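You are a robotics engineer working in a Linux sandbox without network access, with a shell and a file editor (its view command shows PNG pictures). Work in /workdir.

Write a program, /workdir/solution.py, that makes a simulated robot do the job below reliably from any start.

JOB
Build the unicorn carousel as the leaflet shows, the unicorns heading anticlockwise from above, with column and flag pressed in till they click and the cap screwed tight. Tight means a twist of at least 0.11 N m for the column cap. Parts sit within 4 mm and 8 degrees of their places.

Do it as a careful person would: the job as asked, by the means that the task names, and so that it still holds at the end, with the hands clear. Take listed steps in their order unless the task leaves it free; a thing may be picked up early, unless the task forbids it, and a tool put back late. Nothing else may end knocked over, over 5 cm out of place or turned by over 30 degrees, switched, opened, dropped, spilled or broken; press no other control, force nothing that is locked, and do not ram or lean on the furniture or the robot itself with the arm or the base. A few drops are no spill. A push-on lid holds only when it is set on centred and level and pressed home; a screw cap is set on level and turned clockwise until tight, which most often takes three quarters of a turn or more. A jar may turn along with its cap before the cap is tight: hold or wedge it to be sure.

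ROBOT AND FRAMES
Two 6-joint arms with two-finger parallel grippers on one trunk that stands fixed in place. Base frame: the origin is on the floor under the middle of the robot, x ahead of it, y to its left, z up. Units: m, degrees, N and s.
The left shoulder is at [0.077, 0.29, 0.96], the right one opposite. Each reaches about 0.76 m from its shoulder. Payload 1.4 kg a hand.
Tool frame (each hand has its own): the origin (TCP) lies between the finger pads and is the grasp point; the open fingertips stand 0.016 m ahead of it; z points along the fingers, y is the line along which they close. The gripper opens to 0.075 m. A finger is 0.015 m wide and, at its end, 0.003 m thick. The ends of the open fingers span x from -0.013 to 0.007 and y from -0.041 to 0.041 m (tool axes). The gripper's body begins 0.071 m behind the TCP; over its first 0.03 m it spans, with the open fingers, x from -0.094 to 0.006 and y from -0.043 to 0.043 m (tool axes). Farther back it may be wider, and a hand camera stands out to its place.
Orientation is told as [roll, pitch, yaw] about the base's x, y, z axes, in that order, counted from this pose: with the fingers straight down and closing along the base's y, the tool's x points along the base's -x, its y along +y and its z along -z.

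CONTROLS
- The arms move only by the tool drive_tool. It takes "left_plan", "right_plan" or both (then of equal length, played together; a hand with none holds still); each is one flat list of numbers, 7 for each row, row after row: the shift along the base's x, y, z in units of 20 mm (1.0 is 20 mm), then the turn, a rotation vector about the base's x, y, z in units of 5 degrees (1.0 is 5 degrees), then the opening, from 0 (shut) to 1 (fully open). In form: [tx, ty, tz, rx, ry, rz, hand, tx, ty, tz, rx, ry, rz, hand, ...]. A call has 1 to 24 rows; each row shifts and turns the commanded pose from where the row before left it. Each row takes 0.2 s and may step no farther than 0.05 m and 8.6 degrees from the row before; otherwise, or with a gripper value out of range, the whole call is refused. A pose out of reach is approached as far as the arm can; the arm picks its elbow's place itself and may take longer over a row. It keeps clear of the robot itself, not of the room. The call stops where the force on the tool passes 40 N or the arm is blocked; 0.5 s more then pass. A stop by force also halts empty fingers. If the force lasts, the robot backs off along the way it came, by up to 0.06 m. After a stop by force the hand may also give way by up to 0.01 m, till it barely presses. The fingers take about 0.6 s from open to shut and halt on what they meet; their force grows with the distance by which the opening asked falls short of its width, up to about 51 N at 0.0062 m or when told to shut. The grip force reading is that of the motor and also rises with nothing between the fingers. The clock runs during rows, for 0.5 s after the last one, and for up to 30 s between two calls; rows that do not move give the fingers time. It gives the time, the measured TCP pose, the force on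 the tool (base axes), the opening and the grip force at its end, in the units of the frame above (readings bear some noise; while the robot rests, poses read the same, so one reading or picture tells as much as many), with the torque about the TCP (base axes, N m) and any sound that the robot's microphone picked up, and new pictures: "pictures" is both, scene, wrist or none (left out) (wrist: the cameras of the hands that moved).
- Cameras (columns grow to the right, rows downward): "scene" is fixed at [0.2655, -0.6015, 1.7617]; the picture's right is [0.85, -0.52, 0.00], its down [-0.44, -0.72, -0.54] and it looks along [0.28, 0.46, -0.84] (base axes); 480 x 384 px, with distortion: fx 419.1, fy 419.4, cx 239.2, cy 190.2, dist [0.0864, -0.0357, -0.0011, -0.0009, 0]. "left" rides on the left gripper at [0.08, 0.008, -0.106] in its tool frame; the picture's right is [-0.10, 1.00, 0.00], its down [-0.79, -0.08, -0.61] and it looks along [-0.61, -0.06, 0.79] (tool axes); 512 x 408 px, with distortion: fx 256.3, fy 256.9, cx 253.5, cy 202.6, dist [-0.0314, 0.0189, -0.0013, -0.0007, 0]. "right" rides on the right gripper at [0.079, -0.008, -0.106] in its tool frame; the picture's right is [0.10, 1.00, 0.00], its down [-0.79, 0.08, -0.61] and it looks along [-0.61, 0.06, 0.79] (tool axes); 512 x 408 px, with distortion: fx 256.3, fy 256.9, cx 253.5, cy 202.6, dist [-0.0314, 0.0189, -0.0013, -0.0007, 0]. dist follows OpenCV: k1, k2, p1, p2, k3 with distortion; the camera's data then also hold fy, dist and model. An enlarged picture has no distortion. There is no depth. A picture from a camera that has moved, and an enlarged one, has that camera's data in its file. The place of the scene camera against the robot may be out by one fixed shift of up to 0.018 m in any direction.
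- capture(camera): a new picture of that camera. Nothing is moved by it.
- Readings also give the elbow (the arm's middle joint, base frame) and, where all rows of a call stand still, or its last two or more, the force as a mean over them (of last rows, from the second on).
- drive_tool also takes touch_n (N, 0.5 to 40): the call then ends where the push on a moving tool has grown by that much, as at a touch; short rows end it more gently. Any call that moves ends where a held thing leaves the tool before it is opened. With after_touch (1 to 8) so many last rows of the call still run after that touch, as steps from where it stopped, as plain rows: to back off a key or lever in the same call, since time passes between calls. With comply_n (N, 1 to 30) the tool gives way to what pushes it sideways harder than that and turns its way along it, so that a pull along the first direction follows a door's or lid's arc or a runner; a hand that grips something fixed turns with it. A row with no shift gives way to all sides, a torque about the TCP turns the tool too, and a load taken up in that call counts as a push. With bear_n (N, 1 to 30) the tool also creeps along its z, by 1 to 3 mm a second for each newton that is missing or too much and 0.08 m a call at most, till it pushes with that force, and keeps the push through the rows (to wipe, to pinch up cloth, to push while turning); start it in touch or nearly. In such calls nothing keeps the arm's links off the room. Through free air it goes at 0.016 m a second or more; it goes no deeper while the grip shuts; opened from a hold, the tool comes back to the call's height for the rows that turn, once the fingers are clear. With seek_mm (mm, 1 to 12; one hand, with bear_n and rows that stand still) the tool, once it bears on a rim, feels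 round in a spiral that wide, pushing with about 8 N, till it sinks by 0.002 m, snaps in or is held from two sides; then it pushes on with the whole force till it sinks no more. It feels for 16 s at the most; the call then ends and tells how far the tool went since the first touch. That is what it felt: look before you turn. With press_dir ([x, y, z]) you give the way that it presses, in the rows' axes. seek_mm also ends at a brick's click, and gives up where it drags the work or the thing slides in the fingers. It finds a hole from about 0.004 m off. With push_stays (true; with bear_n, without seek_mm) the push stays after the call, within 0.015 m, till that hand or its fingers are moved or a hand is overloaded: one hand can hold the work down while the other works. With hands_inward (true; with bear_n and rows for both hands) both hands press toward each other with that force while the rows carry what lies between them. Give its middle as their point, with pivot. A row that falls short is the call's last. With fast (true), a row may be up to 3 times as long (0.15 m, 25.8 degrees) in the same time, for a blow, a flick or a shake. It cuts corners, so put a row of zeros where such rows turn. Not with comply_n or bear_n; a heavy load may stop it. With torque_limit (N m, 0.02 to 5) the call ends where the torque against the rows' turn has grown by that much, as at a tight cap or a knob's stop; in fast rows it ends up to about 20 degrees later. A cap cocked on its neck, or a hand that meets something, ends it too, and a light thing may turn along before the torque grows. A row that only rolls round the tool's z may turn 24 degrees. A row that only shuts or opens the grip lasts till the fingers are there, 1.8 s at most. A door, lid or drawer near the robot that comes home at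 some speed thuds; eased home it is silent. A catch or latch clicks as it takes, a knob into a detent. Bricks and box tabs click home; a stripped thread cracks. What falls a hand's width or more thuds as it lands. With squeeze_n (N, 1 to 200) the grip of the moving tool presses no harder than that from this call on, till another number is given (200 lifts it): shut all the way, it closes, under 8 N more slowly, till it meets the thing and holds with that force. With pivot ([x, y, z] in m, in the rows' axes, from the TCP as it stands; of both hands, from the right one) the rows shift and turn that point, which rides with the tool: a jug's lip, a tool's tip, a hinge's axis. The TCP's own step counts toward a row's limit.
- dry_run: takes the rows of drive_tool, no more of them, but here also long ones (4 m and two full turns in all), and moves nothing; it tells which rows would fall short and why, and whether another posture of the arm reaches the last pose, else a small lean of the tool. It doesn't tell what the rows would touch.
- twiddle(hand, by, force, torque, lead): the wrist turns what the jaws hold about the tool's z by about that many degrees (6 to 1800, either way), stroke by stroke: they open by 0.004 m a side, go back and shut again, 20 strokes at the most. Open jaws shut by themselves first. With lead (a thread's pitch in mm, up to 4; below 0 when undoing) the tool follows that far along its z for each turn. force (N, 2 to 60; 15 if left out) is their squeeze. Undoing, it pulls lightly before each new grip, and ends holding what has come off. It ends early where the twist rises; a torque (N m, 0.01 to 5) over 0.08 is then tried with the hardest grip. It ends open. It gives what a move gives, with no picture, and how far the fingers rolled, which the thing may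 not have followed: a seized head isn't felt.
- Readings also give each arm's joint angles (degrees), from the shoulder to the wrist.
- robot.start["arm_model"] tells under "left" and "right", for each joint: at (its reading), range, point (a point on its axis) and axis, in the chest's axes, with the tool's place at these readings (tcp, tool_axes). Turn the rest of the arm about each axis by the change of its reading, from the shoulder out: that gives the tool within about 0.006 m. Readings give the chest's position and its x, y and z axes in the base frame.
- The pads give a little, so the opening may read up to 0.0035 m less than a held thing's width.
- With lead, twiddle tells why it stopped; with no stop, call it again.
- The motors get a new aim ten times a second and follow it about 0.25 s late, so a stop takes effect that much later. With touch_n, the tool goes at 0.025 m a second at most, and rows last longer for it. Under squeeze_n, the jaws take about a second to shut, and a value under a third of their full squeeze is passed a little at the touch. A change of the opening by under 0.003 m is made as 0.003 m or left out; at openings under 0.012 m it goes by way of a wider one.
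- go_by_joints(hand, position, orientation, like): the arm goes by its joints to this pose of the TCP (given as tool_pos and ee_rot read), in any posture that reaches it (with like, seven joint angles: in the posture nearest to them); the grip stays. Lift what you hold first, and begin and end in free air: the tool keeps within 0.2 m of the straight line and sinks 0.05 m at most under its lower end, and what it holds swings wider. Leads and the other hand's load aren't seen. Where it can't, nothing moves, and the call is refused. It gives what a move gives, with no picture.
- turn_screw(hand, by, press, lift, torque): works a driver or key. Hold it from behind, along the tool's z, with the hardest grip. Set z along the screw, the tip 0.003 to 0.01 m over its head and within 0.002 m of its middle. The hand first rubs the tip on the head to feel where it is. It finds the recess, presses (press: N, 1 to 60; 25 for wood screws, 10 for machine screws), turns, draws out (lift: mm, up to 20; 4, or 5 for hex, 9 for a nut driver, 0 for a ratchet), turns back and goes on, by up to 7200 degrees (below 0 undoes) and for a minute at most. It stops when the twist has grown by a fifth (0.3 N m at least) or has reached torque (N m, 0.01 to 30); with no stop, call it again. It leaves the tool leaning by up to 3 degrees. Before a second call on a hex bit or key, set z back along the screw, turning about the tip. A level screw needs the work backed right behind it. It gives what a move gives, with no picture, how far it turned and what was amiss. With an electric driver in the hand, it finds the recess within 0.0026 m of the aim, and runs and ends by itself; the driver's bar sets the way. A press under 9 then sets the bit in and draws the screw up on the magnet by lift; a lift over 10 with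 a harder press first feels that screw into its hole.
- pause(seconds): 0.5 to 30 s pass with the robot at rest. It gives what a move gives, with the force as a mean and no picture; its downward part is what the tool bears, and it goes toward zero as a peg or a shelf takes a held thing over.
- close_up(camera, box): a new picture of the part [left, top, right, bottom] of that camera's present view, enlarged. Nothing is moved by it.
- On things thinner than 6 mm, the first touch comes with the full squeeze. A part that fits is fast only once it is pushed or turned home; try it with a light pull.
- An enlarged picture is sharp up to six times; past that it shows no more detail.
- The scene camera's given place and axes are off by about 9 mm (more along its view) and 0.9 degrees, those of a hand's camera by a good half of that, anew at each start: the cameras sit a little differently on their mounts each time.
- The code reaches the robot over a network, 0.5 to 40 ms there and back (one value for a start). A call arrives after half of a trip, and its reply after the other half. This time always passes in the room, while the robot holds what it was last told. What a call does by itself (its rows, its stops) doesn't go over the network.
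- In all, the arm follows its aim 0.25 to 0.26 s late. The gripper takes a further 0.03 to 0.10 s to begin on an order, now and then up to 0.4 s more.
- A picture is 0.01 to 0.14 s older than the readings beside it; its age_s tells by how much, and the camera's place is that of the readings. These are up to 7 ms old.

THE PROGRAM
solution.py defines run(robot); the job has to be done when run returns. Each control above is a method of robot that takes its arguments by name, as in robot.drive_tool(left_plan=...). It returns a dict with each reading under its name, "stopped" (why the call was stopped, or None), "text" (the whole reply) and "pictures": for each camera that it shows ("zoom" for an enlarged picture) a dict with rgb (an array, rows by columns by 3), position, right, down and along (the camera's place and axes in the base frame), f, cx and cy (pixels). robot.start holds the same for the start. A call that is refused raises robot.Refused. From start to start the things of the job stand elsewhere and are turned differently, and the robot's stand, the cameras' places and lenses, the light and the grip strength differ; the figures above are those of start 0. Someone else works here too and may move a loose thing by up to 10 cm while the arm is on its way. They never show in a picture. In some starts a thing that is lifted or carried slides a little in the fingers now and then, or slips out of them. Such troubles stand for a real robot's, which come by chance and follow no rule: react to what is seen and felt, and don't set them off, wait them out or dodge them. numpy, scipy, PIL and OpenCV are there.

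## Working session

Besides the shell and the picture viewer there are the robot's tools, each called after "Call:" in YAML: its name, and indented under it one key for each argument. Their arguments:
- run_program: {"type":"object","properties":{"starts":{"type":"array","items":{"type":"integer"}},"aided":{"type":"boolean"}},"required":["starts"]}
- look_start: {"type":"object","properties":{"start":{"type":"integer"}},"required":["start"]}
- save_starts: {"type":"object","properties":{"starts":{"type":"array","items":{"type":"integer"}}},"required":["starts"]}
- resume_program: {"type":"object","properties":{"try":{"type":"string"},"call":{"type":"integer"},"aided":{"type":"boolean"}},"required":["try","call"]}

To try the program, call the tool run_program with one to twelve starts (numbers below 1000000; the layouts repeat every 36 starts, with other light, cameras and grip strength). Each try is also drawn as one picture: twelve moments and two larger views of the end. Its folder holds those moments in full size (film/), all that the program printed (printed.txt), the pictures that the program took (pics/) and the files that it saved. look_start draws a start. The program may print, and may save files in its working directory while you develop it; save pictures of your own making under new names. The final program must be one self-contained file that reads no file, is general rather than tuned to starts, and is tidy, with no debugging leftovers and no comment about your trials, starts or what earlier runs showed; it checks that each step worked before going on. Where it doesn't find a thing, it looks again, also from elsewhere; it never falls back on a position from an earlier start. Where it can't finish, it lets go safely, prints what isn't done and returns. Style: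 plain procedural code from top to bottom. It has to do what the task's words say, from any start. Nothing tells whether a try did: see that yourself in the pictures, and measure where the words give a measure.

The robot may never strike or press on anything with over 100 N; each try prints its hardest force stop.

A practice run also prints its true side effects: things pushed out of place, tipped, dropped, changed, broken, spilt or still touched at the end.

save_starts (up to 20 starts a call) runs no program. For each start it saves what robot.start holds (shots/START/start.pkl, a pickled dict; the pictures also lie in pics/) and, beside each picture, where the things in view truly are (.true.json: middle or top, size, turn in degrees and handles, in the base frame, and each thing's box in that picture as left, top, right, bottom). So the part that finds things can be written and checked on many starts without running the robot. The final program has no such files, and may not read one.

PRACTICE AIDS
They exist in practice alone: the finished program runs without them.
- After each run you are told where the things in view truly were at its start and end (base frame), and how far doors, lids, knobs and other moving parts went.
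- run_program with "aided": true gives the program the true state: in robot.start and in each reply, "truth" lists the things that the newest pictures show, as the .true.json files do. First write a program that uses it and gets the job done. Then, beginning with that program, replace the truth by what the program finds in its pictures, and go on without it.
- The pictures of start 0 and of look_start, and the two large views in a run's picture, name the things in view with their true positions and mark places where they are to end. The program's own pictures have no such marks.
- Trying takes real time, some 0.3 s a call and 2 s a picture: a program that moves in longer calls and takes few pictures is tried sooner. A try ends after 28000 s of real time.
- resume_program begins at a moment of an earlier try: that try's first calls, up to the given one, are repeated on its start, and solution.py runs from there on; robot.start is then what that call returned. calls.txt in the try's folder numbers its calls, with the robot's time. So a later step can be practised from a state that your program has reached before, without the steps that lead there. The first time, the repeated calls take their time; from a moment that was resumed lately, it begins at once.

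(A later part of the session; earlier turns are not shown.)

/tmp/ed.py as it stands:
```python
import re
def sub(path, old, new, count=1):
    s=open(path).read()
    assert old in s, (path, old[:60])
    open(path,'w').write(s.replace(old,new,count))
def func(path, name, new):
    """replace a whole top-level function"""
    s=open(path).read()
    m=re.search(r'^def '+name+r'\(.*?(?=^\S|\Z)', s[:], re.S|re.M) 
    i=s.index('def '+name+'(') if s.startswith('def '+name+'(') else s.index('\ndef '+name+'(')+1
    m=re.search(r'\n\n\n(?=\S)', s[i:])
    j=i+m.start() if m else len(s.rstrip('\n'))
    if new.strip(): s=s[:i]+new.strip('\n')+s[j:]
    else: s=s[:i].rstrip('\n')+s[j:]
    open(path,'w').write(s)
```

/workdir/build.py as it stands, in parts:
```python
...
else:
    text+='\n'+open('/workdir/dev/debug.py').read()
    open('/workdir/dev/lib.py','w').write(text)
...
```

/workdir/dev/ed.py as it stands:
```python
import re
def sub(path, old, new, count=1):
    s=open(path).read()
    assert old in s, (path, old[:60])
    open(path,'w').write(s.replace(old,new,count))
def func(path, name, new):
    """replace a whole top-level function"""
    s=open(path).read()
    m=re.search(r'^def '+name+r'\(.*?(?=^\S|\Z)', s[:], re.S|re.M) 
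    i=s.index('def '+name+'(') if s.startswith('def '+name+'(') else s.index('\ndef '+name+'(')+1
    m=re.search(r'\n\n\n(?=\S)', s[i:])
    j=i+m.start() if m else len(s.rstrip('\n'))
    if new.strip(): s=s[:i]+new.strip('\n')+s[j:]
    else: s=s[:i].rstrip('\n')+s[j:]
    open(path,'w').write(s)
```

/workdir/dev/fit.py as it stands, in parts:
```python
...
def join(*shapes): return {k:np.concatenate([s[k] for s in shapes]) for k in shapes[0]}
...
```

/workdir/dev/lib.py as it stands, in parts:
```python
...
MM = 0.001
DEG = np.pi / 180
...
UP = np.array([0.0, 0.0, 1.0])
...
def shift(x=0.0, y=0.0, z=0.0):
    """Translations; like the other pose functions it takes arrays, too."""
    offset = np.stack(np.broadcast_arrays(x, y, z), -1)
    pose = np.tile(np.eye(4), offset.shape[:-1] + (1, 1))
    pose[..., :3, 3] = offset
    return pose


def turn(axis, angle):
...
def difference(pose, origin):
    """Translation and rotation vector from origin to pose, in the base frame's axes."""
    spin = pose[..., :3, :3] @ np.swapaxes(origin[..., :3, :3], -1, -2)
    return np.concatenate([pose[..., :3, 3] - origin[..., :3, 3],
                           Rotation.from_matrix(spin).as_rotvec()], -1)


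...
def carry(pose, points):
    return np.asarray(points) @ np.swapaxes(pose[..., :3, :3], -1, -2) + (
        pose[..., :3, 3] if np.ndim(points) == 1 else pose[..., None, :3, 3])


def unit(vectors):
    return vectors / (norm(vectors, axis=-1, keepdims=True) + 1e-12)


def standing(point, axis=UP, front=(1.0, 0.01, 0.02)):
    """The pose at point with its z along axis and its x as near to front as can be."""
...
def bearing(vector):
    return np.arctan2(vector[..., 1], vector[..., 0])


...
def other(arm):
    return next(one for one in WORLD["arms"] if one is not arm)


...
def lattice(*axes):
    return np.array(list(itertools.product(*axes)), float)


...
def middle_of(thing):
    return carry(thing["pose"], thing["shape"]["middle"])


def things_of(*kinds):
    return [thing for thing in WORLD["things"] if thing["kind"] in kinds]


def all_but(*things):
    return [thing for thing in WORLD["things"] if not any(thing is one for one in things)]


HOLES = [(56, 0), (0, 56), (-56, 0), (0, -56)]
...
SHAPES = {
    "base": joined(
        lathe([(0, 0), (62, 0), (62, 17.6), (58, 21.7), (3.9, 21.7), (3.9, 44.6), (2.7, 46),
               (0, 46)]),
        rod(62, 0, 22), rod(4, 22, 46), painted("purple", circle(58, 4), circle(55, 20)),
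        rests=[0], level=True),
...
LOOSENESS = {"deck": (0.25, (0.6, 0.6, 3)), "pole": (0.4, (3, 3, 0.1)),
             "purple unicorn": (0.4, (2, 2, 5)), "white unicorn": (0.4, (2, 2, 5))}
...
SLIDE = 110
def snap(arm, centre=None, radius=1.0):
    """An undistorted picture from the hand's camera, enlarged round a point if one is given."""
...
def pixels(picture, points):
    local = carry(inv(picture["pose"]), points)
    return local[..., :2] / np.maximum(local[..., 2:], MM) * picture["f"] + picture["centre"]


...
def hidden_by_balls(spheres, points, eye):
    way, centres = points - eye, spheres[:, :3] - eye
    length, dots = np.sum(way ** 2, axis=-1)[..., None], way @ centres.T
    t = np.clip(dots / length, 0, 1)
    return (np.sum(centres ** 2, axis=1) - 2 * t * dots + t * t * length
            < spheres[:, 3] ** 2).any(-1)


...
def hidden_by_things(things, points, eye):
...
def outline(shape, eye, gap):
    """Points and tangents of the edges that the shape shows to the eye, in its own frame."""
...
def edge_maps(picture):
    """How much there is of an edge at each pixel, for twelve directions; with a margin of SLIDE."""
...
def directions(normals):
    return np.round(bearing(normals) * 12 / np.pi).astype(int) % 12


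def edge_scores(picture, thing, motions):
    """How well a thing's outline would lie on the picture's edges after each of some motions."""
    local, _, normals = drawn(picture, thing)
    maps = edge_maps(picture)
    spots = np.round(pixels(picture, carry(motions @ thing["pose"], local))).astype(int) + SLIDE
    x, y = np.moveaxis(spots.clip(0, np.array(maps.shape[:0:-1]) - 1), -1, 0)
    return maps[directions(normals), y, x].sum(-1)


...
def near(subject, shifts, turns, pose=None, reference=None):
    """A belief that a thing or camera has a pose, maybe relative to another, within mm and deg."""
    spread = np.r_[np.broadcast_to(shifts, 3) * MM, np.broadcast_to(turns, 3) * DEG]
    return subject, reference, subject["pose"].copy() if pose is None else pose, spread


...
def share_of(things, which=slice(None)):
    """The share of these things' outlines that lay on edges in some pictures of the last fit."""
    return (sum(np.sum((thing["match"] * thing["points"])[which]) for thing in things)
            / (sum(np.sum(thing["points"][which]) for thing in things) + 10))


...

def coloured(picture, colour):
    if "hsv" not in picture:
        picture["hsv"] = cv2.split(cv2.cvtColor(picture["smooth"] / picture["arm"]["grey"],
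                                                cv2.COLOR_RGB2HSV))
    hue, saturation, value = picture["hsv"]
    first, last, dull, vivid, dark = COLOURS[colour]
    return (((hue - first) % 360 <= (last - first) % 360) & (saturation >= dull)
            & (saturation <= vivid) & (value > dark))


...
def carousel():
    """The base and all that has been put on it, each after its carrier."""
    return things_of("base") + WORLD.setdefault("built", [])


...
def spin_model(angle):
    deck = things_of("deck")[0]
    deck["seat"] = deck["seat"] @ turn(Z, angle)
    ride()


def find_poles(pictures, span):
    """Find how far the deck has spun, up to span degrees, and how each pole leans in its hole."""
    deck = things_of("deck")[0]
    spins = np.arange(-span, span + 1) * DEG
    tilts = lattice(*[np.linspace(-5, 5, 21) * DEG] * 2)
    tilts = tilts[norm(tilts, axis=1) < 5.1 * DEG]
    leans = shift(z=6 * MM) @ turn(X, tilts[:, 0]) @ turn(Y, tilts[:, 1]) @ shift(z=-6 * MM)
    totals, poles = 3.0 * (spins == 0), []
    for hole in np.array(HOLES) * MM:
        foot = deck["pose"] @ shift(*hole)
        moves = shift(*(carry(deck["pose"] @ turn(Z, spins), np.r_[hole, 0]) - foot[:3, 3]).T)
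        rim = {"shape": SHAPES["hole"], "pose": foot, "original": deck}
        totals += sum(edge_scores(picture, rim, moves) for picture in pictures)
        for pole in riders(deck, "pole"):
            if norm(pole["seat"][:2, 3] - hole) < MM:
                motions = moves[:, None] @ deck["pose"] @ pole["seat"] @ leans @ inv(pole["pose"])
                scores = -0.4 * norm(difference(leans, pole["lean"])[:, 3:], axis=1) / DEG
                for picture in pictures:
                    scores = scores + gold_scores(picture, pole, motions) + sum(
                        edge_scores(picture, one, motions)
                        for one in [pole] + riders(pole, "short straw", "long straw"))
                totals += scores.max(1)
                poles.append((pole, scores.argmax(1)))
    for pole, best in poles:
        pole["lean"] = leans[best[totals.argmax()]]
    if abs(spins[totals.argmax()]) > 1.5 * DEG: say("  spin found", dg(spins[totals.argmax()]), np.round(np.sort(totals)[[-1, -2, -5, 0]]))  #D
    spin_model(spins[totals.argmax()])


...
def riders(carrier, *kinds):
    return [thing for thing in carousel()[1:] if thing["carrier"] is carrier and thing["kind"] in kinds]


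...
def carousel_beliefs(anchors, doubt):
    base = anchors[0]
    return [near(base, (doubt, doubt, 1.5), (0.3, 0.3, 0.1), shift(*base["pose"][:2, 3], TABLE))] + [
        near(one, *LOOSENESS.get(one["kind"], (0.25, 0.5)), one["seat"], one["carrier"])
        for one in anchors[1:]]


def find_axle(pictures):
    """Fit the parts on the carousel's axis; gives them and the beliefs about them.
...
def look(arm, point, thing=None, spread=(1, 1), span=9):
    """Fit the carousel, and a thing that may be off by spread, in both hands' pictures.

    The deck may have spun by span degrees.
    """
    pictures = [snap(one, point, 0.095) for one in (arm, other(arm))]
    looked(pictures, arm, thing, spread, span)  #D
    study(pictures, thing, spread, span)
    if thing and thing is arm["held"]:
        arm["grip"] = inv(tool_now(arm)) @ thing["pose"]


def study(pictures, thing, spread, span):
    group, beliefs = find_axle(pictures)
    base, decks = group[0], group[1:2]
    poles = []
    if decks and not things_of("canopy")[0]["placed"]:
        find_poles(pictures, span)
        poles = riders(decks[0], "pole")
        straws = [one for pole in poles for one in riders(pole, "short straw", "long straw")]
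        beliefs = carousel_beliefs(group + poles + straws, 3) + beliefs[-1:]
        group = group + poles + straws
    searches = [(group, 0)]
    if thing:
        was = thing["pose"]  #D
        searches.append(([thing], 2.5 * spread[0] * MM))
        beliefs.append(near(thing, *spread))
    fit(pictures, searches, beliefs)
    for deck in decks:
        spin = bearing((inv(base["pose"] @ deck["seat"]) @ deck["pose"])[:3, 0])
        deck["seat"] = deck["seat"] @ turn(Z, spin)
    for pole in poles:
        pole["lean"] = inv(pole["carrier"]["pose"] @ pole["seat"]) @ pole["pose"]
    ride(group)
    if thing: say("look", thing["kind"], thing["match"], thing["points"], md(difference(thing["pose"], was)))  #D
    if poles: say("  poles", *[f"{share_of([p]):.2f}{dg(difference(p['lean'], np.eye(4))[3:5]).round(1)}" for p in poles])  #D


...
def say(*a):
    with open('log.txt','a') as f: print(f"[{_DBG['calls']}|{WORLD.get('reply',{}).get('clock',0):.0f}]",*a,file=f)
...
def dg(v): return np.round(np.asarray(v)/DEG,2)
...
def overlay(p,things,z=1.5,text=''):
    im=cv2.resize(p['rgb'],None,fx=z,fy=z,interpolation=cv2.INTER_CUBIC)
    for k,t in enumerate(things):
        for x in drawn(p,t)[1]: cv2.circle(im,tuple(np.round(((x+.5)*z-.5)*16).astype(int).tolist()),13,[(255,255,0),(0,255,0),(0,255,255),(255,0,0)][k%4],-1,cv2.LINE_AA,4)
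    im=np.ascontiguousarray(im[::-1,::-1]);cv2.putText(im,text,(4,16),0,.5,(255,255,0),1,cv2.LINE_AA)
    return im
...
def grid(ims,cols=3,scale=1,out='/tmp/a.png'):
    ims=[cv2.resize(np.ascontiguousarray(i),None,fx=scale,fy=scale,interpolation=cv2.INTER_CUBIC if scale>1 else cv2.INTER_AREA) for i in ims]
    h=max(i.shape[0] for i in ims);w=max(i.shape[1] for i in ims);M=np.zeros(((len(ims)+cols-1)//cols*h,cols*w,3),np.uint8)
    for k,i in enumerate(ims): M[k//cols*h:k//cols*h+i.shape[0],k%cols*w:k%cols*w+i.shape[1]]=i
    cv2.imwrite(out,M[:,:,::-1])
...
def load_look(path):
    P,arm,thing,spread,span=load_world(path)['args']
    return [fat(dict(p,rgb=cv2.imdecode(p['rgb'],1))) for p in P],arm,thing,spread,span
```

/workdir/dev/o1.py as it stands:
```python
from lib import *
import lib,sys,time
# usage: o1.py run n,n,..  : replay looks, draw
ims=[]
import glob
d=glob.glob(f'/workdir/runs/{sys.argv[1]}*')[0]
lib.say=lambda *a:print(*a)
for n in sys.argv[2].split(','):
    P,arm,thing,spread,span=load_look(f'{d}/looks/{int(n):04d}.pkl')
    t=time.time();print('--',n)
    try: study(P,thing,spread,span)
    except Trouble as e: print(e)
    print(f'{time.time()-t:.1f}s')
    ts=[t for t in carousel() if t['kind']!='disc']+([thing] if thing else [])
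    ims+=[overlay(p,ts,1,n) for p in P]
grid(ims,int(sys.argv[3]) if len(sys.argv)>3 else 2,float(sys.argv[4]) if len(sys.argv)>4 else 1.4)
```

View /tmp/a.png

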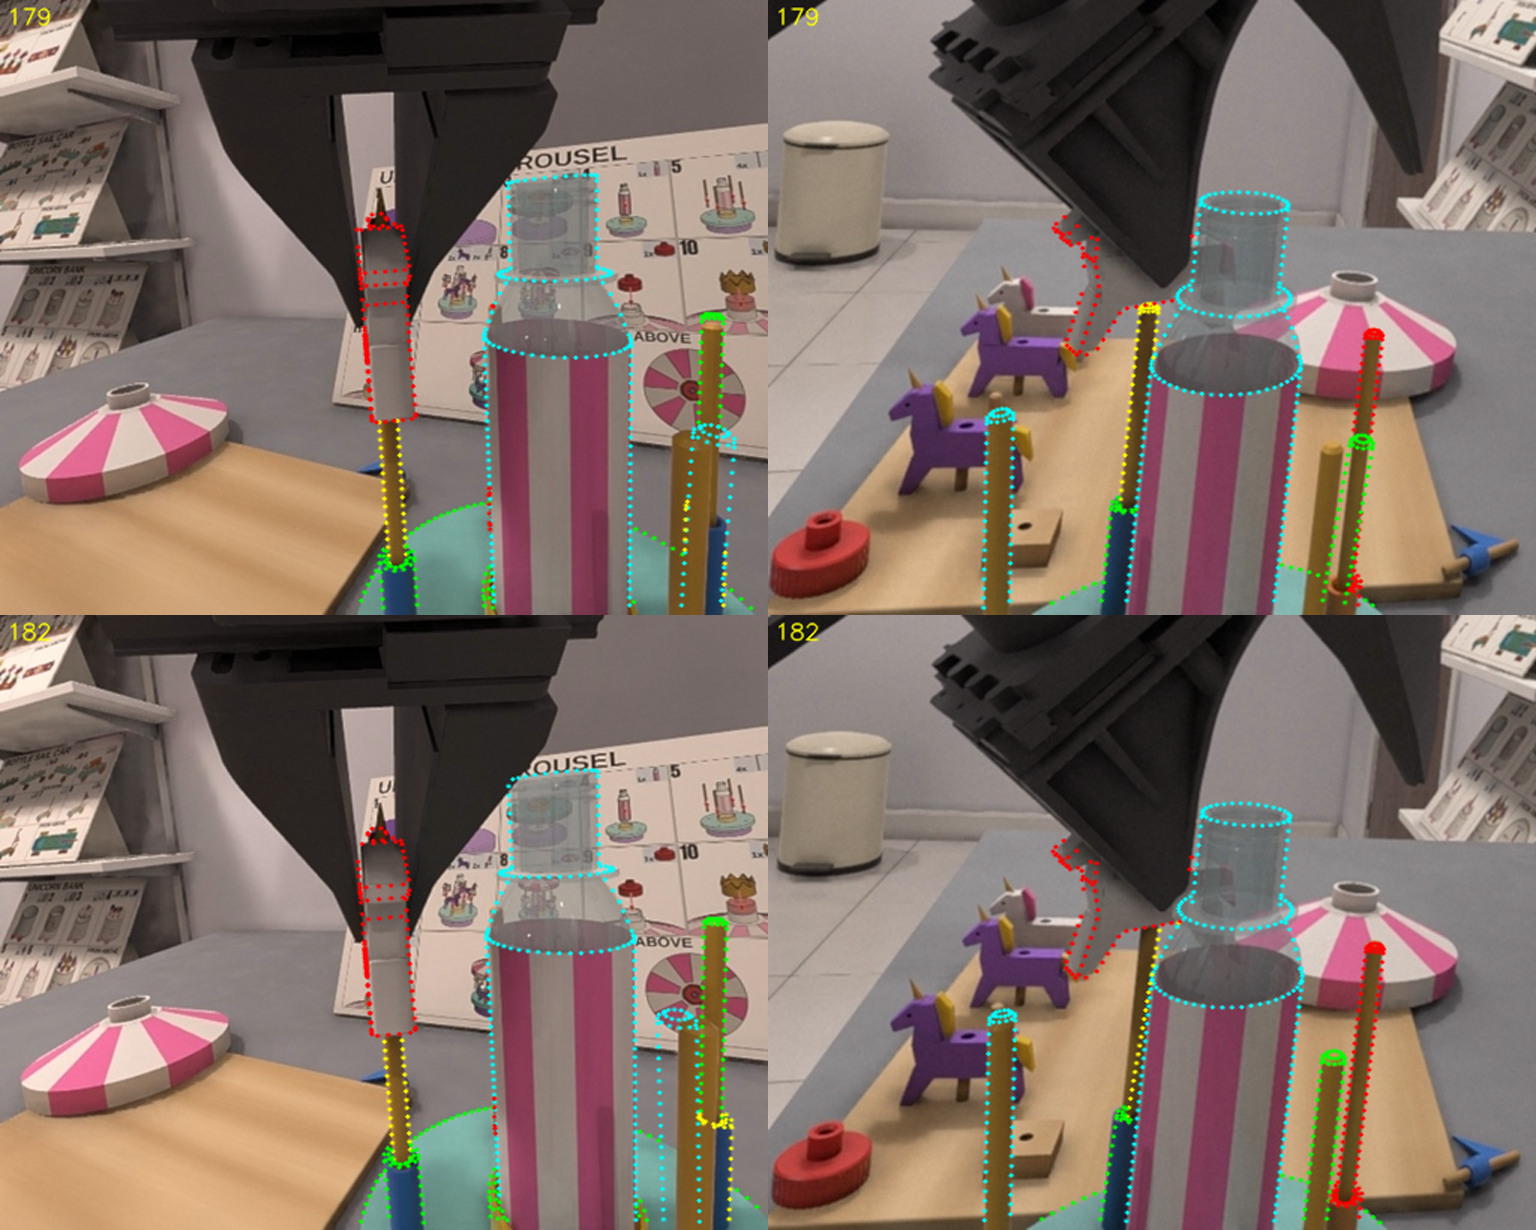

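```bash
cd /workdir; cat > /tmp/e1.py <<'EOF'
import sys; sys.path.insert(0,'/workdir/dev')
from ed import *
V='/workdir/src/60_vision.py'; H='/workdir/src/80_handling.py'; P='/workdir/src/45_parts.py'
func(V,'drawn','''
def projected(picture, thing):
    """The points of a thing's outline: in its frame, in the picture, and their normals there."""
    pose, eye = thing["pose"], picture["pose"][:3, 3]
    gap = 5 * norm(middle_of(thing) - eye) / picture["f"]
    local, tangents = outline(thing["shape"], carry(inv(pose), eye), gap)
    spots = pixels(picture, carry(pose, local))
    along = unit(pixels(picture, carry(pose, local + 1e-4 * tangents)) - spots)
    return local, spots, along @ [[0, 1], [-1, 0]]


def drawn(picture, thing):
    """Like projected(), but only what nothing else hides."""
    local, spots, normals = projected(picture, thing)
    points, eye = carry(thing["pose"], local), picture["pose"][:3, 3]
    keep = (spots > 4).all(1) & (spots < np.array(picture["rgb"].shape[1::-1]) - 5).all(1)
    keep &= ~hidden_by_balls(picture["hands"], points, eye)
    others = [one for one in all_but(thing, thing.get("original")) if one.get("sure")]
    keep[keep] = ~hidden_by_things(others, points[keep] + 0.3 * MM * unit(eye - points[keep]), eye)
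    return local[keep], spots[keep], normals[keep]
''')
func(V,'edge_scores','')
func(H,'gold_scores','''
def rod_scores(picture, thing, motions):
    """How much of a round thing's outline, filled with its colour, shows after each motion."""
    local, _, normals = projected(picture, thing)
    maps, poses = edge_maps(picture), motions @ thing["pose"]

    def indices(points):
        spots = np.round(pixels(picture, carry(poses, points))).astype(int) + SLIDE
        x, y = np.moveaxis(spots.clip(0, np.array(maps.shape[:0:-1]) - 1), -1, 0)
        return y, x

    edges = maps[(directions(normals), *indices(local))]
    if not thing["shape"]["paint"]:
        return edges.sum(-1)
    colour = np.pad(coloured(picture, thing["shape"]["paint"][0][0], 0.1), SLIDE)
    return np.sum((0.25 + edges) * colour[indices(local * UP)], -1)
''')
func(H,'find_poles','''
def find_poles(pictures, span):
    """Find how far the deck has spun, up to span degrees, and how each pole leans in its hole."""
    deck = things_of("deck")[0]
    spins = np.arange(-span, span + 1)
    tilts = lattice(*[np.linspace(-5, 5, 17) * DEG] * 2)
    tilts = tilts[norm(tilts, axis=1) < 5.1 * DEG]
    leans = shift(z=6 * MM) @ turn(X, tilts[:, 0]) @ turn(Y, tilts[:, 1]) @ shift(z=-6 * MM)
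    totals, poles = -1.5 * np.minimum(abs(spins), 3), []
    for hole in np.array(HOLES) * MM:
        foot = deck["pose"] @ shift(*hole)
        moves = shift(*(carry(deck["pose"] @ turn(Z, spins * DEG), np.r_[hole, 0]) - foot[:3, 3]).T)
        standing_in = [pole for pole in riders(deck, "pole") if norm(pole["seat"][:2, 3] - hole) < MM]
        for picture in pictures if not standing_in else ():
            totals += rod_scores(picture, {"shape": SHAPES["hole"], "pose": foot}, moves)
        for pole in standing_in:
            motions = moves[:, None] @ deck["pose"] @ pole["seat"] @ leans @ inv(pole["pose"])
            scores = sum(rod_scores(picture, one, motions) for picture in pictures
                         for one in [pole] + riders(pole, "short straw", "long straw"))
            scores -= 0.6 * norm(difference(leans, pole["lean"])[:, 3:], axis=1) / DEG
            totals += scores.max(1)
            poles.append((pole, scores.argmax(1)))
    for pole, best in poles:
        pole["lean"] = leans[best[totals.argmax()]]
    if abs(spins[totals.argmax()]) > 1.5: say("  spin found", spins[totals.argmax()], np.round(np.sort(totals)[[-1, -2, -5, 0]]))  #D
    spin_model(spins[totals.argmax()] * DEG)
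''')
S='/workdir/src/70_search.py'
sub(S,'def coloured(picture, colour):','def coloured(picture, colour, lenience=0.0):')
sub(S,'''(saturation >= dull)
            & (saturation <= vivid) & (value > dark))''','''(saturation >= dull - lenience)
            & (saturation <= vivid) & (value > dark - 2.5 * lenience))''')
sub(H,'''near(one, *LOOSENESS.get(one["kind"], (0.25, 0.5)), one["seat"], one["carrier"])''','''near(one, *LOOSENESS.get(one["kind"], (0.25, 0.5)), one["seat"] @ one["lean"], one["carrier"])''')
sub(H,'''        pole["lean"] = inv(pole["carrier"]["pose"] @ pole["seat"]) @ pole["pose"]
''','''        axis = (inv(pole["carrier"]["pose"] @ pole["seat"]) @ pole["pose"])[:3, 2]
        pole["lean"] = standing(6 * MM * UP, axis, (1, 0, 0)) @ shift(z=-6 * MM)
''')
sub(H,'''    pictures = [snap(one, point, 0.095) for one in (arm, other(arm))]''','''    centre = point + 0.35 * (carry(carousel()[0]["pose"], 0.04 * UP) - point)
    pictures = [snap(one, centre, 0.1) for one in (arm, other(arm))]''')
EOF
python3 /tmp/e1.py; ./build.py lib; cat > dev/o2.py <<'EOF'
from lib import *
import lib,sys,time,glob
d=glob.glob(f'/workdir/runs/{sys.argv[1]}*')[0]
lib.say=lambda *a:None
for f in sorted(glob.glob(d+'/looks/*.pkl')):
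    n=int(f[-8:-4])
    if not int(sys.argv[2])<=n<=int(sys.argv[3]): continue
    P,arm,thing,spread,span=load_look(f)
    t=time.time()
    try: study(P,thing,spread,span)
    except Trouble as e: print(n,e);continue
    deck=things_of('deck')[0]
    print(n,f"{time.time()-t:.1f}s spin {bearing(deck['seat'][:3,0])/DEG:.1f}",*[f"{share_of([p]):.2f}[{' '.join(f'{x:4.1f}' for x in dg(difference(p['lean'], np.eye(4))[3:5]))}]" for p in riders(deck,'pole')])
EOF
./py o2.py 031 0 250
```

```text
15 1.5s spin -106.6 0.82[ 1.2 -2.9] 0.84[ 2.8 -2.9] 0.85[-0.4  2.1] 0.71[ 2.1 -0.0]
20 1.0s spin -106.4 0.89[ 1.3 -2.9] 0.84[ 2.9 -2.7] 0.82[-0.6  1.9] 0.70[ 1.1  0.8]
23 0.9s spin -106.4 0.88[ 1.3 -2.7] 0.83[ 3.0 -2.8] 0.83[-0.6  1.9] 0.75[ 2.3 -0.2]
26 0.9s spin -106.5 0.88[ 1.8 -2.7] 0.84[ 2.8 -2.8] 0.81[-0.6  1.9] 0.78[ 2.3 -0.1]
29 0.9s spin -108.3 0.86[-0.2  0.0] 0.88[ 2.9 -2.9] 0.87[-0.2  2.5] 0.81[-3.0 -0.3]
32 1.0s spin -105.7 0.76[-1.3  1.1] 0.88[-2.7  3.3] 0.83[ 1.6  2.3] 0.79[ 3.0  3.4]
36 0.9s spin -105.8 0.90[-0.5  0.6] 0.89[-2.6  3.4] 0.90[ 1.5  2.0] 0.79[ 3.0  3.5]
50 1.6s spin -105.9 0.86[-0.5  0.6] 0.80[-2.8  3.4] 0.83[ 1.8  1.9] 0.84[ 3.4  3.4]
55 1.0s spin -105.9 0.82[-0.1 -0.2] 0.84[-3.0  3.4] 0.89[ 1.7  1.0] 0.87[ 3.4  3.4]
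59 1.0s spin -105.9 0.84[-0.1  0.0] 0.82[-2.8  3.4] 0.89[ 1.5  1.1] 0.90[ 3.4  3.2]
62 0.9s spin -105.9 0.86[-0.1 -0.1] 0.85[-2.8  3.3] 0.89[ 1.6  1.8] 0.87[ 3.4  3.3]
65 0.9s spin -106.0 0.91[-0.1  0.0] 0.86[-2.9  3.3] 0.87[-0.1  0.6] 0.88[ 3.4  3.2]
68 1.0s spin -105.0 0.88[-0.0 -0.0] 0.94[-3.1  3.2] 0.70[-1.8 -0.7] 0.84[ 3.2  3.1]
72 1.0s spin -105.1 0.88[-0.1  0.0] 0.91[-3.0  3.3] 0.86[-0.1 -0.3] 0.90[ 3.4  3.1]
87 1.6s spin -105.4 0.82[ 0.3 -0.3] 0.84[-3.3  3.3] 0.60[-0.7  0.2] 0.77[ 3.3  3.7]
94 1.0s spin -105.2 0.82[ 0.1  0.0] 0.82[-2.9  3.6] 0.28[-3.3  3.4] 0.79[ 2.9  3.5]
97 1.0s spin -105.3 0.84[-0.2  0.1] 0.86[-2.9  3.5] 0.42[-4.3  1.6] 0.77[ 2.7  3.8]
100 1.1s spin -105.1 0.89[ 0.2 -0.3] 0.90[ 0.1  0.4] 0.43[-4.2  1.7] 0.77[ 2.6  3.9]
103 1.1s spin -105.4 0.87[ 0.1 -0.0] 0.86[ 2.3 -0.3] 0.42[-4.5  1.7] 0.79[ 3.6  3.1]
107 1.1s spin -105.4 0.91[-0.1 -0.1] 0.86[-0.2  0.2] 0.37[-4.5  1.7] 0.75[ 2.6  4.1]
135 1.8s spin 117.6 0.75[ 0.1 -0.2] 0.80[-0.5 -0.0] 0.81[-0.0 -0.2] 0.81[ 3.3  3.2]
141 1.1s spin 117.4 0.80[ 0.0 -0.0] 0.68[ 1.3  1.8] 0.80[-0.2 -0.0] 0.86[ 3.2  3.3]
144 1.1s spin 117.5 0.79[-0.1  0.0] 0.77[-0.2  0.1] 0.81[-0.2 -0.1] 0.86[ 3.8  3.2]
147 1.2s spin 117.5 0.78[-0.1 -0.0] 0.80[-0.2  0.2] 0.80[-0.2 -0.0] 0.85[ 0.5  0.1]
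150 1.2s spin 117.0 0.81[ 0.3 -0.1] 0.65[ 1.3  1.9] 0.89[-0.1  0.3] 0.83[ 3.5 -2.8]
154 1.2s spin 117.0 0.79[ 0.3 -0.1] 0.88[-0.1 -0.0] 0.83[-0.1  0.1] 0.88[ 3.1 -2.4]
169 2.1s spin 116.5 0.76[-0.7 -1.1] 0.73[ 0.0 -0.1] 0.81[-0.0  0.2] 0.70[ 3.3 -2.0]
176 1.5s spin 116.0 0.78[-0.5 -1.2] 0.80[-0.5  0.2] 0.49[ 1.3  1.1] 0.52[ 3.6 -0.6]
179 1.4s spin 117.0 0.72[-0.4 -1.1] 0.77[-0.5  0.2] 0.50[ 1.2  0.6] 0.48[ 3.9 -0.2]
182 1.2s spin 117.4 0.76[-0.5 -1.1] 0.65[-0.7 -3.8] 0.73[ 0.2 -0.3] 0.43[ 2.5 -3.9]
185 1.2s spin 116.8 0.75[-0.1 -0.6] 0.84[-0.3  0.1] 0.64[ 0.4 -0.0] 0.52[ 3.7 -0.6]
191 1.3s spin 116.8 0.76[-0.8 -1.6] 0.80[-0.2 -0.2] 0.54[ 2.0 -1.3] 0.75[ 3.1 -2.0]
197 1.3s spin 116.8 0.72[-0.8 -1.5] 0.78[-0.2 -0.1] 0.56[ 1.2  0.8] 0.58[ 3.6 -0.8]
202 1.3s spin 116.7 0.76[-0.5 -1.0] 0.80[-0.1  0.1] 0.81[ 0.2 -0.1] 0.52[ 3.6 -0.8]
205 1.3s spin 116.6 0.72[-0.6 -1.3] 0.75[-0.2  0.0] 0.50[ 1.2  1.0] 0.57[ 3.6 -1.0]
208 1.3s spin 116.7 0.73[-0.6 -1.3] 0.82[ 0.2 -0.2] 0.83[ 0.2 -0.1] 0.77[ 3.0 -1.7]
211 1.2s spin 116.2 0.74[-0.5 -1.4] 0.69[-1.3 -0.4] 0.58[ 2.7 -1.7] 0.46[ 3.6 -0.3]
214 1.3s spin 116.6 0.74[-0.8 -1.2] 0.66[-0.8 -0.9] 0.62[ 0.1 -0.1] 0.50[ 2.4 -4.2]
218 1.3s spin 116.9 0.74[-0.3 -0.9] 0.70[-0.4 -0.5] 0.80[-0.0  0.2] 0.82[ 2.9 -2.2]
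230 2.0s spin 116.9 0.77[-0.4 -0.1] 0.72[-0.8  0.6] 0.79[ 0.0 -1.2] 0.67[ 1.8 -4.2]
235 1.6s spin 117.1 0.80[-0.2 -0.5] 0.76[-0.8  0.1] 0.79[ 0.3 -0.9] 0.72[ 0.6 -5.0]
238 1.6s spin 116.4 0.64[-0.1  3.4] 0.80[-0.8  0.4] 0.81[ 0.2 -0.7] 0.71[-0.1 -5.5]
241 1.1s spin 116.7 0.84[-0.4 -0.5] 0.83[-0.6  0.0] 0.78[ 0.4 -1.0] 0.73[ 0.3 -5.0]
244 1.2s spin 116.3 0.59[ 1.0  3.7] 0.83[-0.8  0.3] 0.79[ 0.5 -0.9] 0.59[-0.5 -6.1]
247 the carousel is not as it was
```

```bash
cd /workdir; ./py o1.py 031 182,238,107 2 1.3
```

```text
-- 182
  axle 0.84 0.83 [222 194] base [-0.5 -0.4  1.3][-0.04  0.03  0.  ] cam [ 1.6 -2.  -1.5][ 0.34  0.21 -0.35]
  spin found -3 [304. 302. 297. 154.]
look white unicorn [0.75 0.6 ] [116  60] [0.3 0.1 0.1][ 0.01 -0.1   0.  ]
  poles 0.76[-0.5 -1.1] 0.65[-0.7 -3.8] 0.73[ 0.2 -0.3] 0.43[ 2.5 -3.9]
1.4s
-- 238
  axle 0.69 0.62 [204 168] base [-0.   0.1  1.9][-0.03  0.07 -0.  ] cam [ 0.3 -0.9 -0.7][ 0.3  -0.23 -0.05]
  axle 0.64 0.60 [218 175] base [-0.   0.2  2. ][-0.03  0.07 -0.  ] cam [ 0.4 -0.8 -0.7][ 0.31 -0.23 -0.05]
  axle 0.69 0.62 [205 170] base [-0.   0.1  1.9][-0.03  0.07 -0.  ] cam [ 0.3 -0.9 -0.6][ 0.3  -0.23 -0.05]
  spin found 2 [264. 264. 254. 151.]
look purple unicorn [0.8  0.73] [88 78] [-0.2  0.3  0.1][0.28 0.22 0.03]
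  poles 0.64[-0.1  3.5] 0.65[-0.7  0.9] 0.81[ 0.2 -0.7] 0.71[-0.  -5.4]
1.7s
-- 107
  axle 0.88 0.79 [282 194] base [-0.7  0.1 -0.9][-0.07 -0.07  0.  ] cam [-0.2  2.  -3.8][-0.21 -0.1   0.12]
look long straw [0.91 0.83] [55 54] [-0.4  0.2  0.2][-0.14  0.48 -3.62]
  poles 0.91[-0.1 -0.1] 0.86[-0.2  0.2] 0.37[-4.5  1.7] 0.75[2.6 4.1]
1.1s
```

View /tmp/a.png

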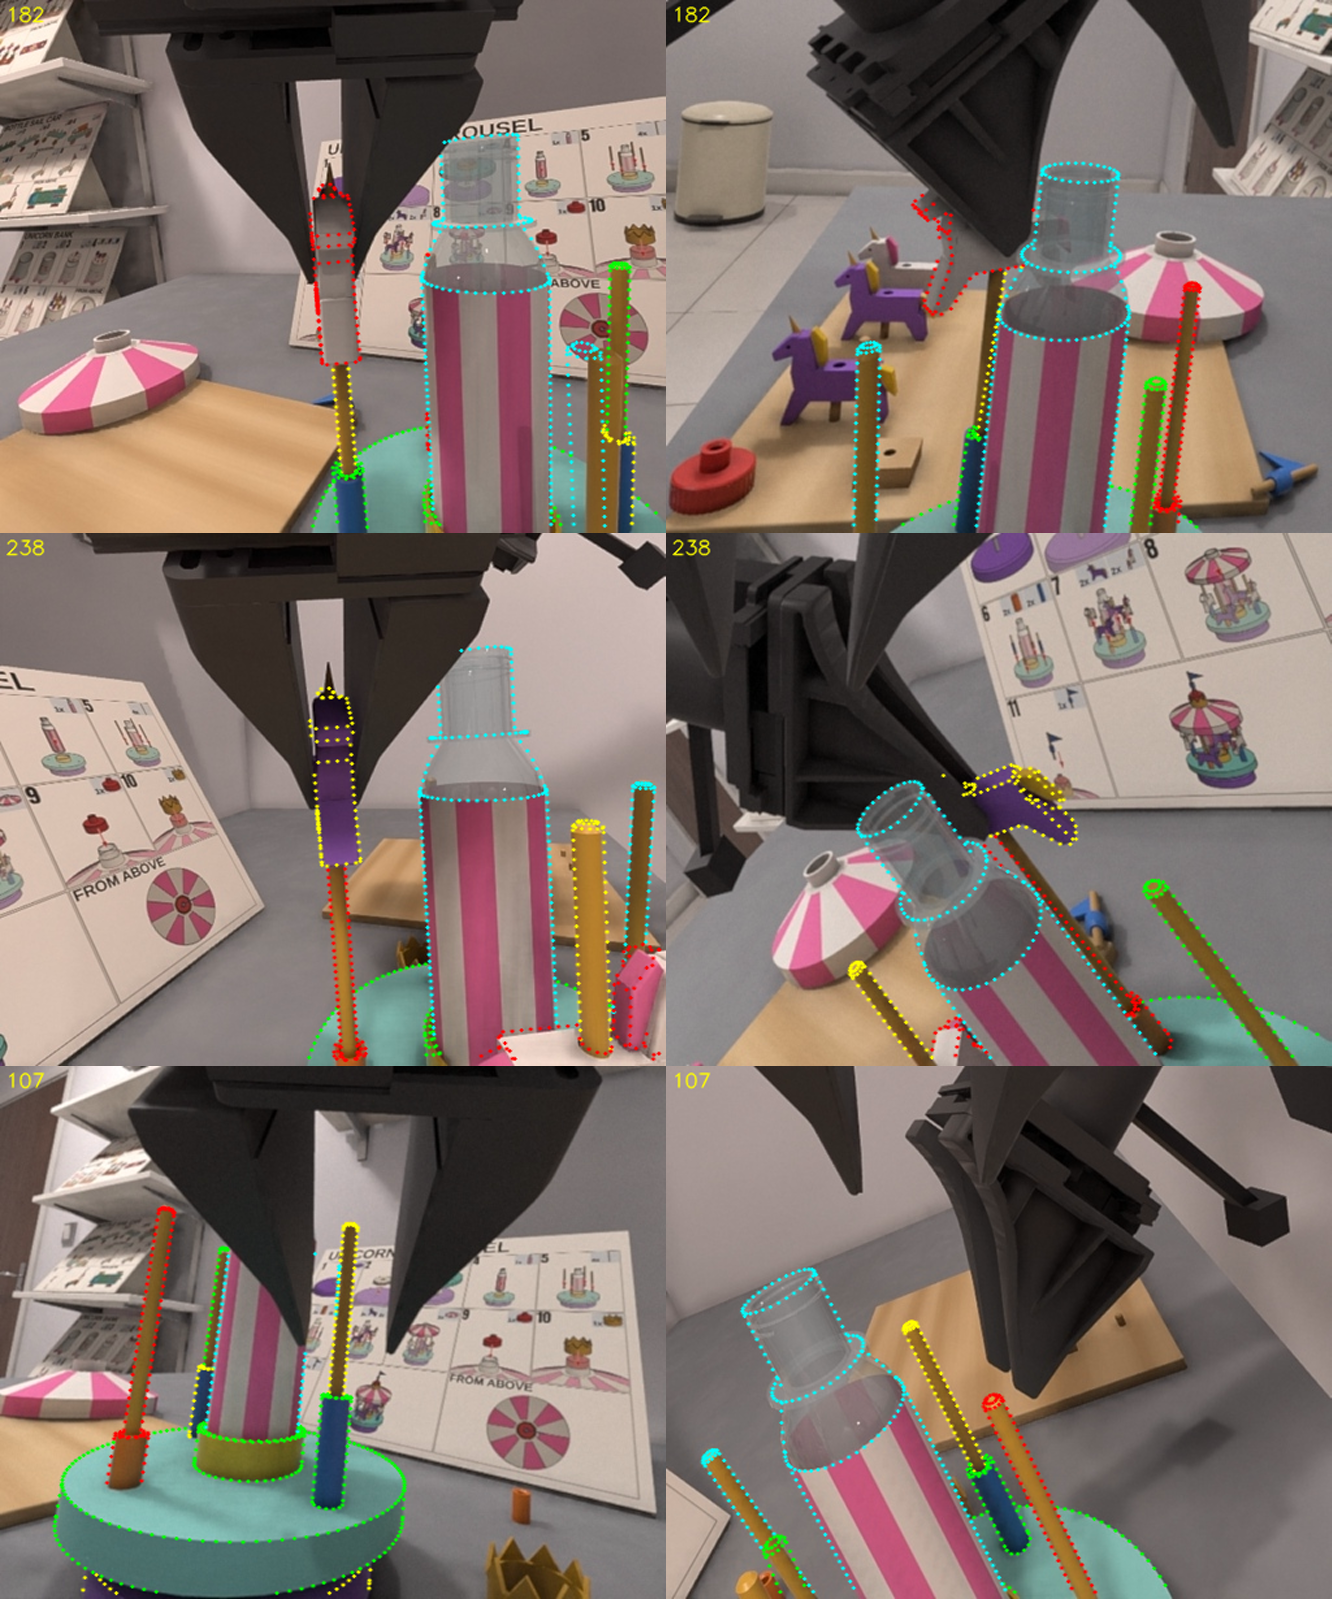

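```bash
cd /workdir; cat > dev/o3.py <<'EOF'
from lib import *
import lib,sys,time,glob
ims=[]
for n in (182,238,107):
    P,arm,thing,spread,span=load_look(f'/workdir/runs/031_start5/looks/{n:04d}.pkl')
    p=P[1];m=coloured(p,'gold',.1);h,s,v=p['hsv']
    print(p['arm']['grey'])
    g=((h>25)&(h<60))*s
    ims+=[np.where(m[...,None],p['rgb'],p['rgb']//4+np.uint8([0,0,100]))[::-1,::-1],np.repeat(np.uint8(g*255)[::-1,::-1,None],3,2)]
    x,y={182:(988-666,330),238:(1060-666,900-533),107:(750-666,1510-1066)}[n]
    x=511-int(x/1.3);y=407-int(y/1.3)
    print(np.c_[h[y,x-12:x+12:2],s[y,x-12:x+12:2],v[y,x-12:x+12:2]].T)
grid([ims[i] for i in (0,2,4,1,3,5)],3,1)
EOF
./py o3.py
```

```text
[123.72 119.95 122.04]
[[337.93 340.36   2.85  29.69  34.76  36.49  38.59  36.73  36.52  35.45  36.16  36.68]
 [  0.52   0.44   0.27   0.5    0.64   0.66   0.69   0.66   0.42   0.36   0.37   0.37]
 [  1.08   1.05   1.03   0.69   0.65   0.67   0.67   0.73   1.26   1.66   1.66   1.67]]
[123.72 119.95 122.04]
[[216.85 190.77 299.52 270.89  45.13  40.12  37.24  36.4   37.2   39.54  40.31  33.42]
 [  0.12   0.02   0.     0.01   0.04   0.16   0.41   0.58   0.66   0.66   0.62   0.46]
 [  1.09   1.02   1.03   1.06   1.06   0.97   0.72   0.65   0.63   0.59   0.55   0.61]]
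[131.72 122.65 122.48]
[[49.73 39.2  40.28 39.15 39.24 39.29 39.92 40.   39.47 38.86 38.62 37.96]
 [ 0.01  0.08  0.24  0.55  0.71  0.73  0.73  0.73  0.72  0.69  0.56  0.35]
 [ 0.96  1.    0.99  0.92  1.    1.08  1.12  1.18  1.23  1.24  1.19  1.07]]
```

View /tmp/a.png

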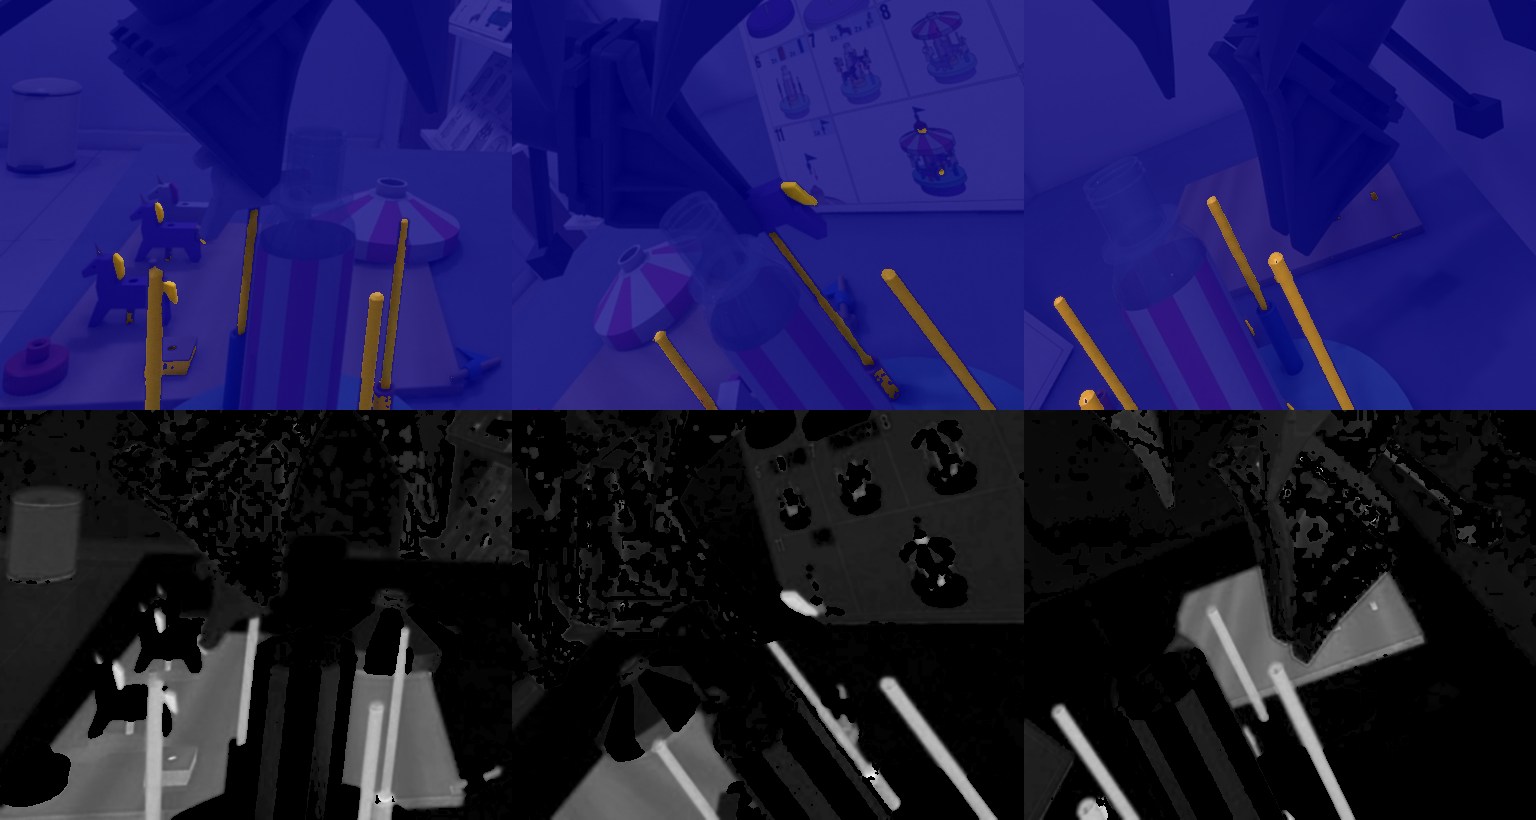

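```bash
cd /workdir; cat > dev/o3.py <<'EOF'
from lib import *
import lib,sys,time,glob
ims=[]
for n in (182,238,107):
    P,arm,thing,spread,span=load_look(f'/workdir/runs/031_start5/looks/{n:04d}.pkl')
    find_axle(P);find_poles(P,span)
    print(n,*[dg(difference(p['lean'], np.eye(4))[3:5]) for p in things_of('pole') ])
    ts=[t for t in carousel() if t['kind']!='disc']
    ims+=[overlay(p,ts,1,str(n)) for p in P]
grid([ims[i] for i in (0,2,4,1,3,5)],3,1)
EOF
./py o3.py
```

```text
182 [ 3.12 -2.5 ] [0. 0.] [-0.62 -1.25] [-0.62 -1.87]
238 [ 0. -5.] [ 0.62 -1.25] [-1.87  1.25] [-0.63  0.  ]
107 [3.12 1.87] [-5.    0.62] [ 0.   -1.25] [ 0.   -1.25]
```

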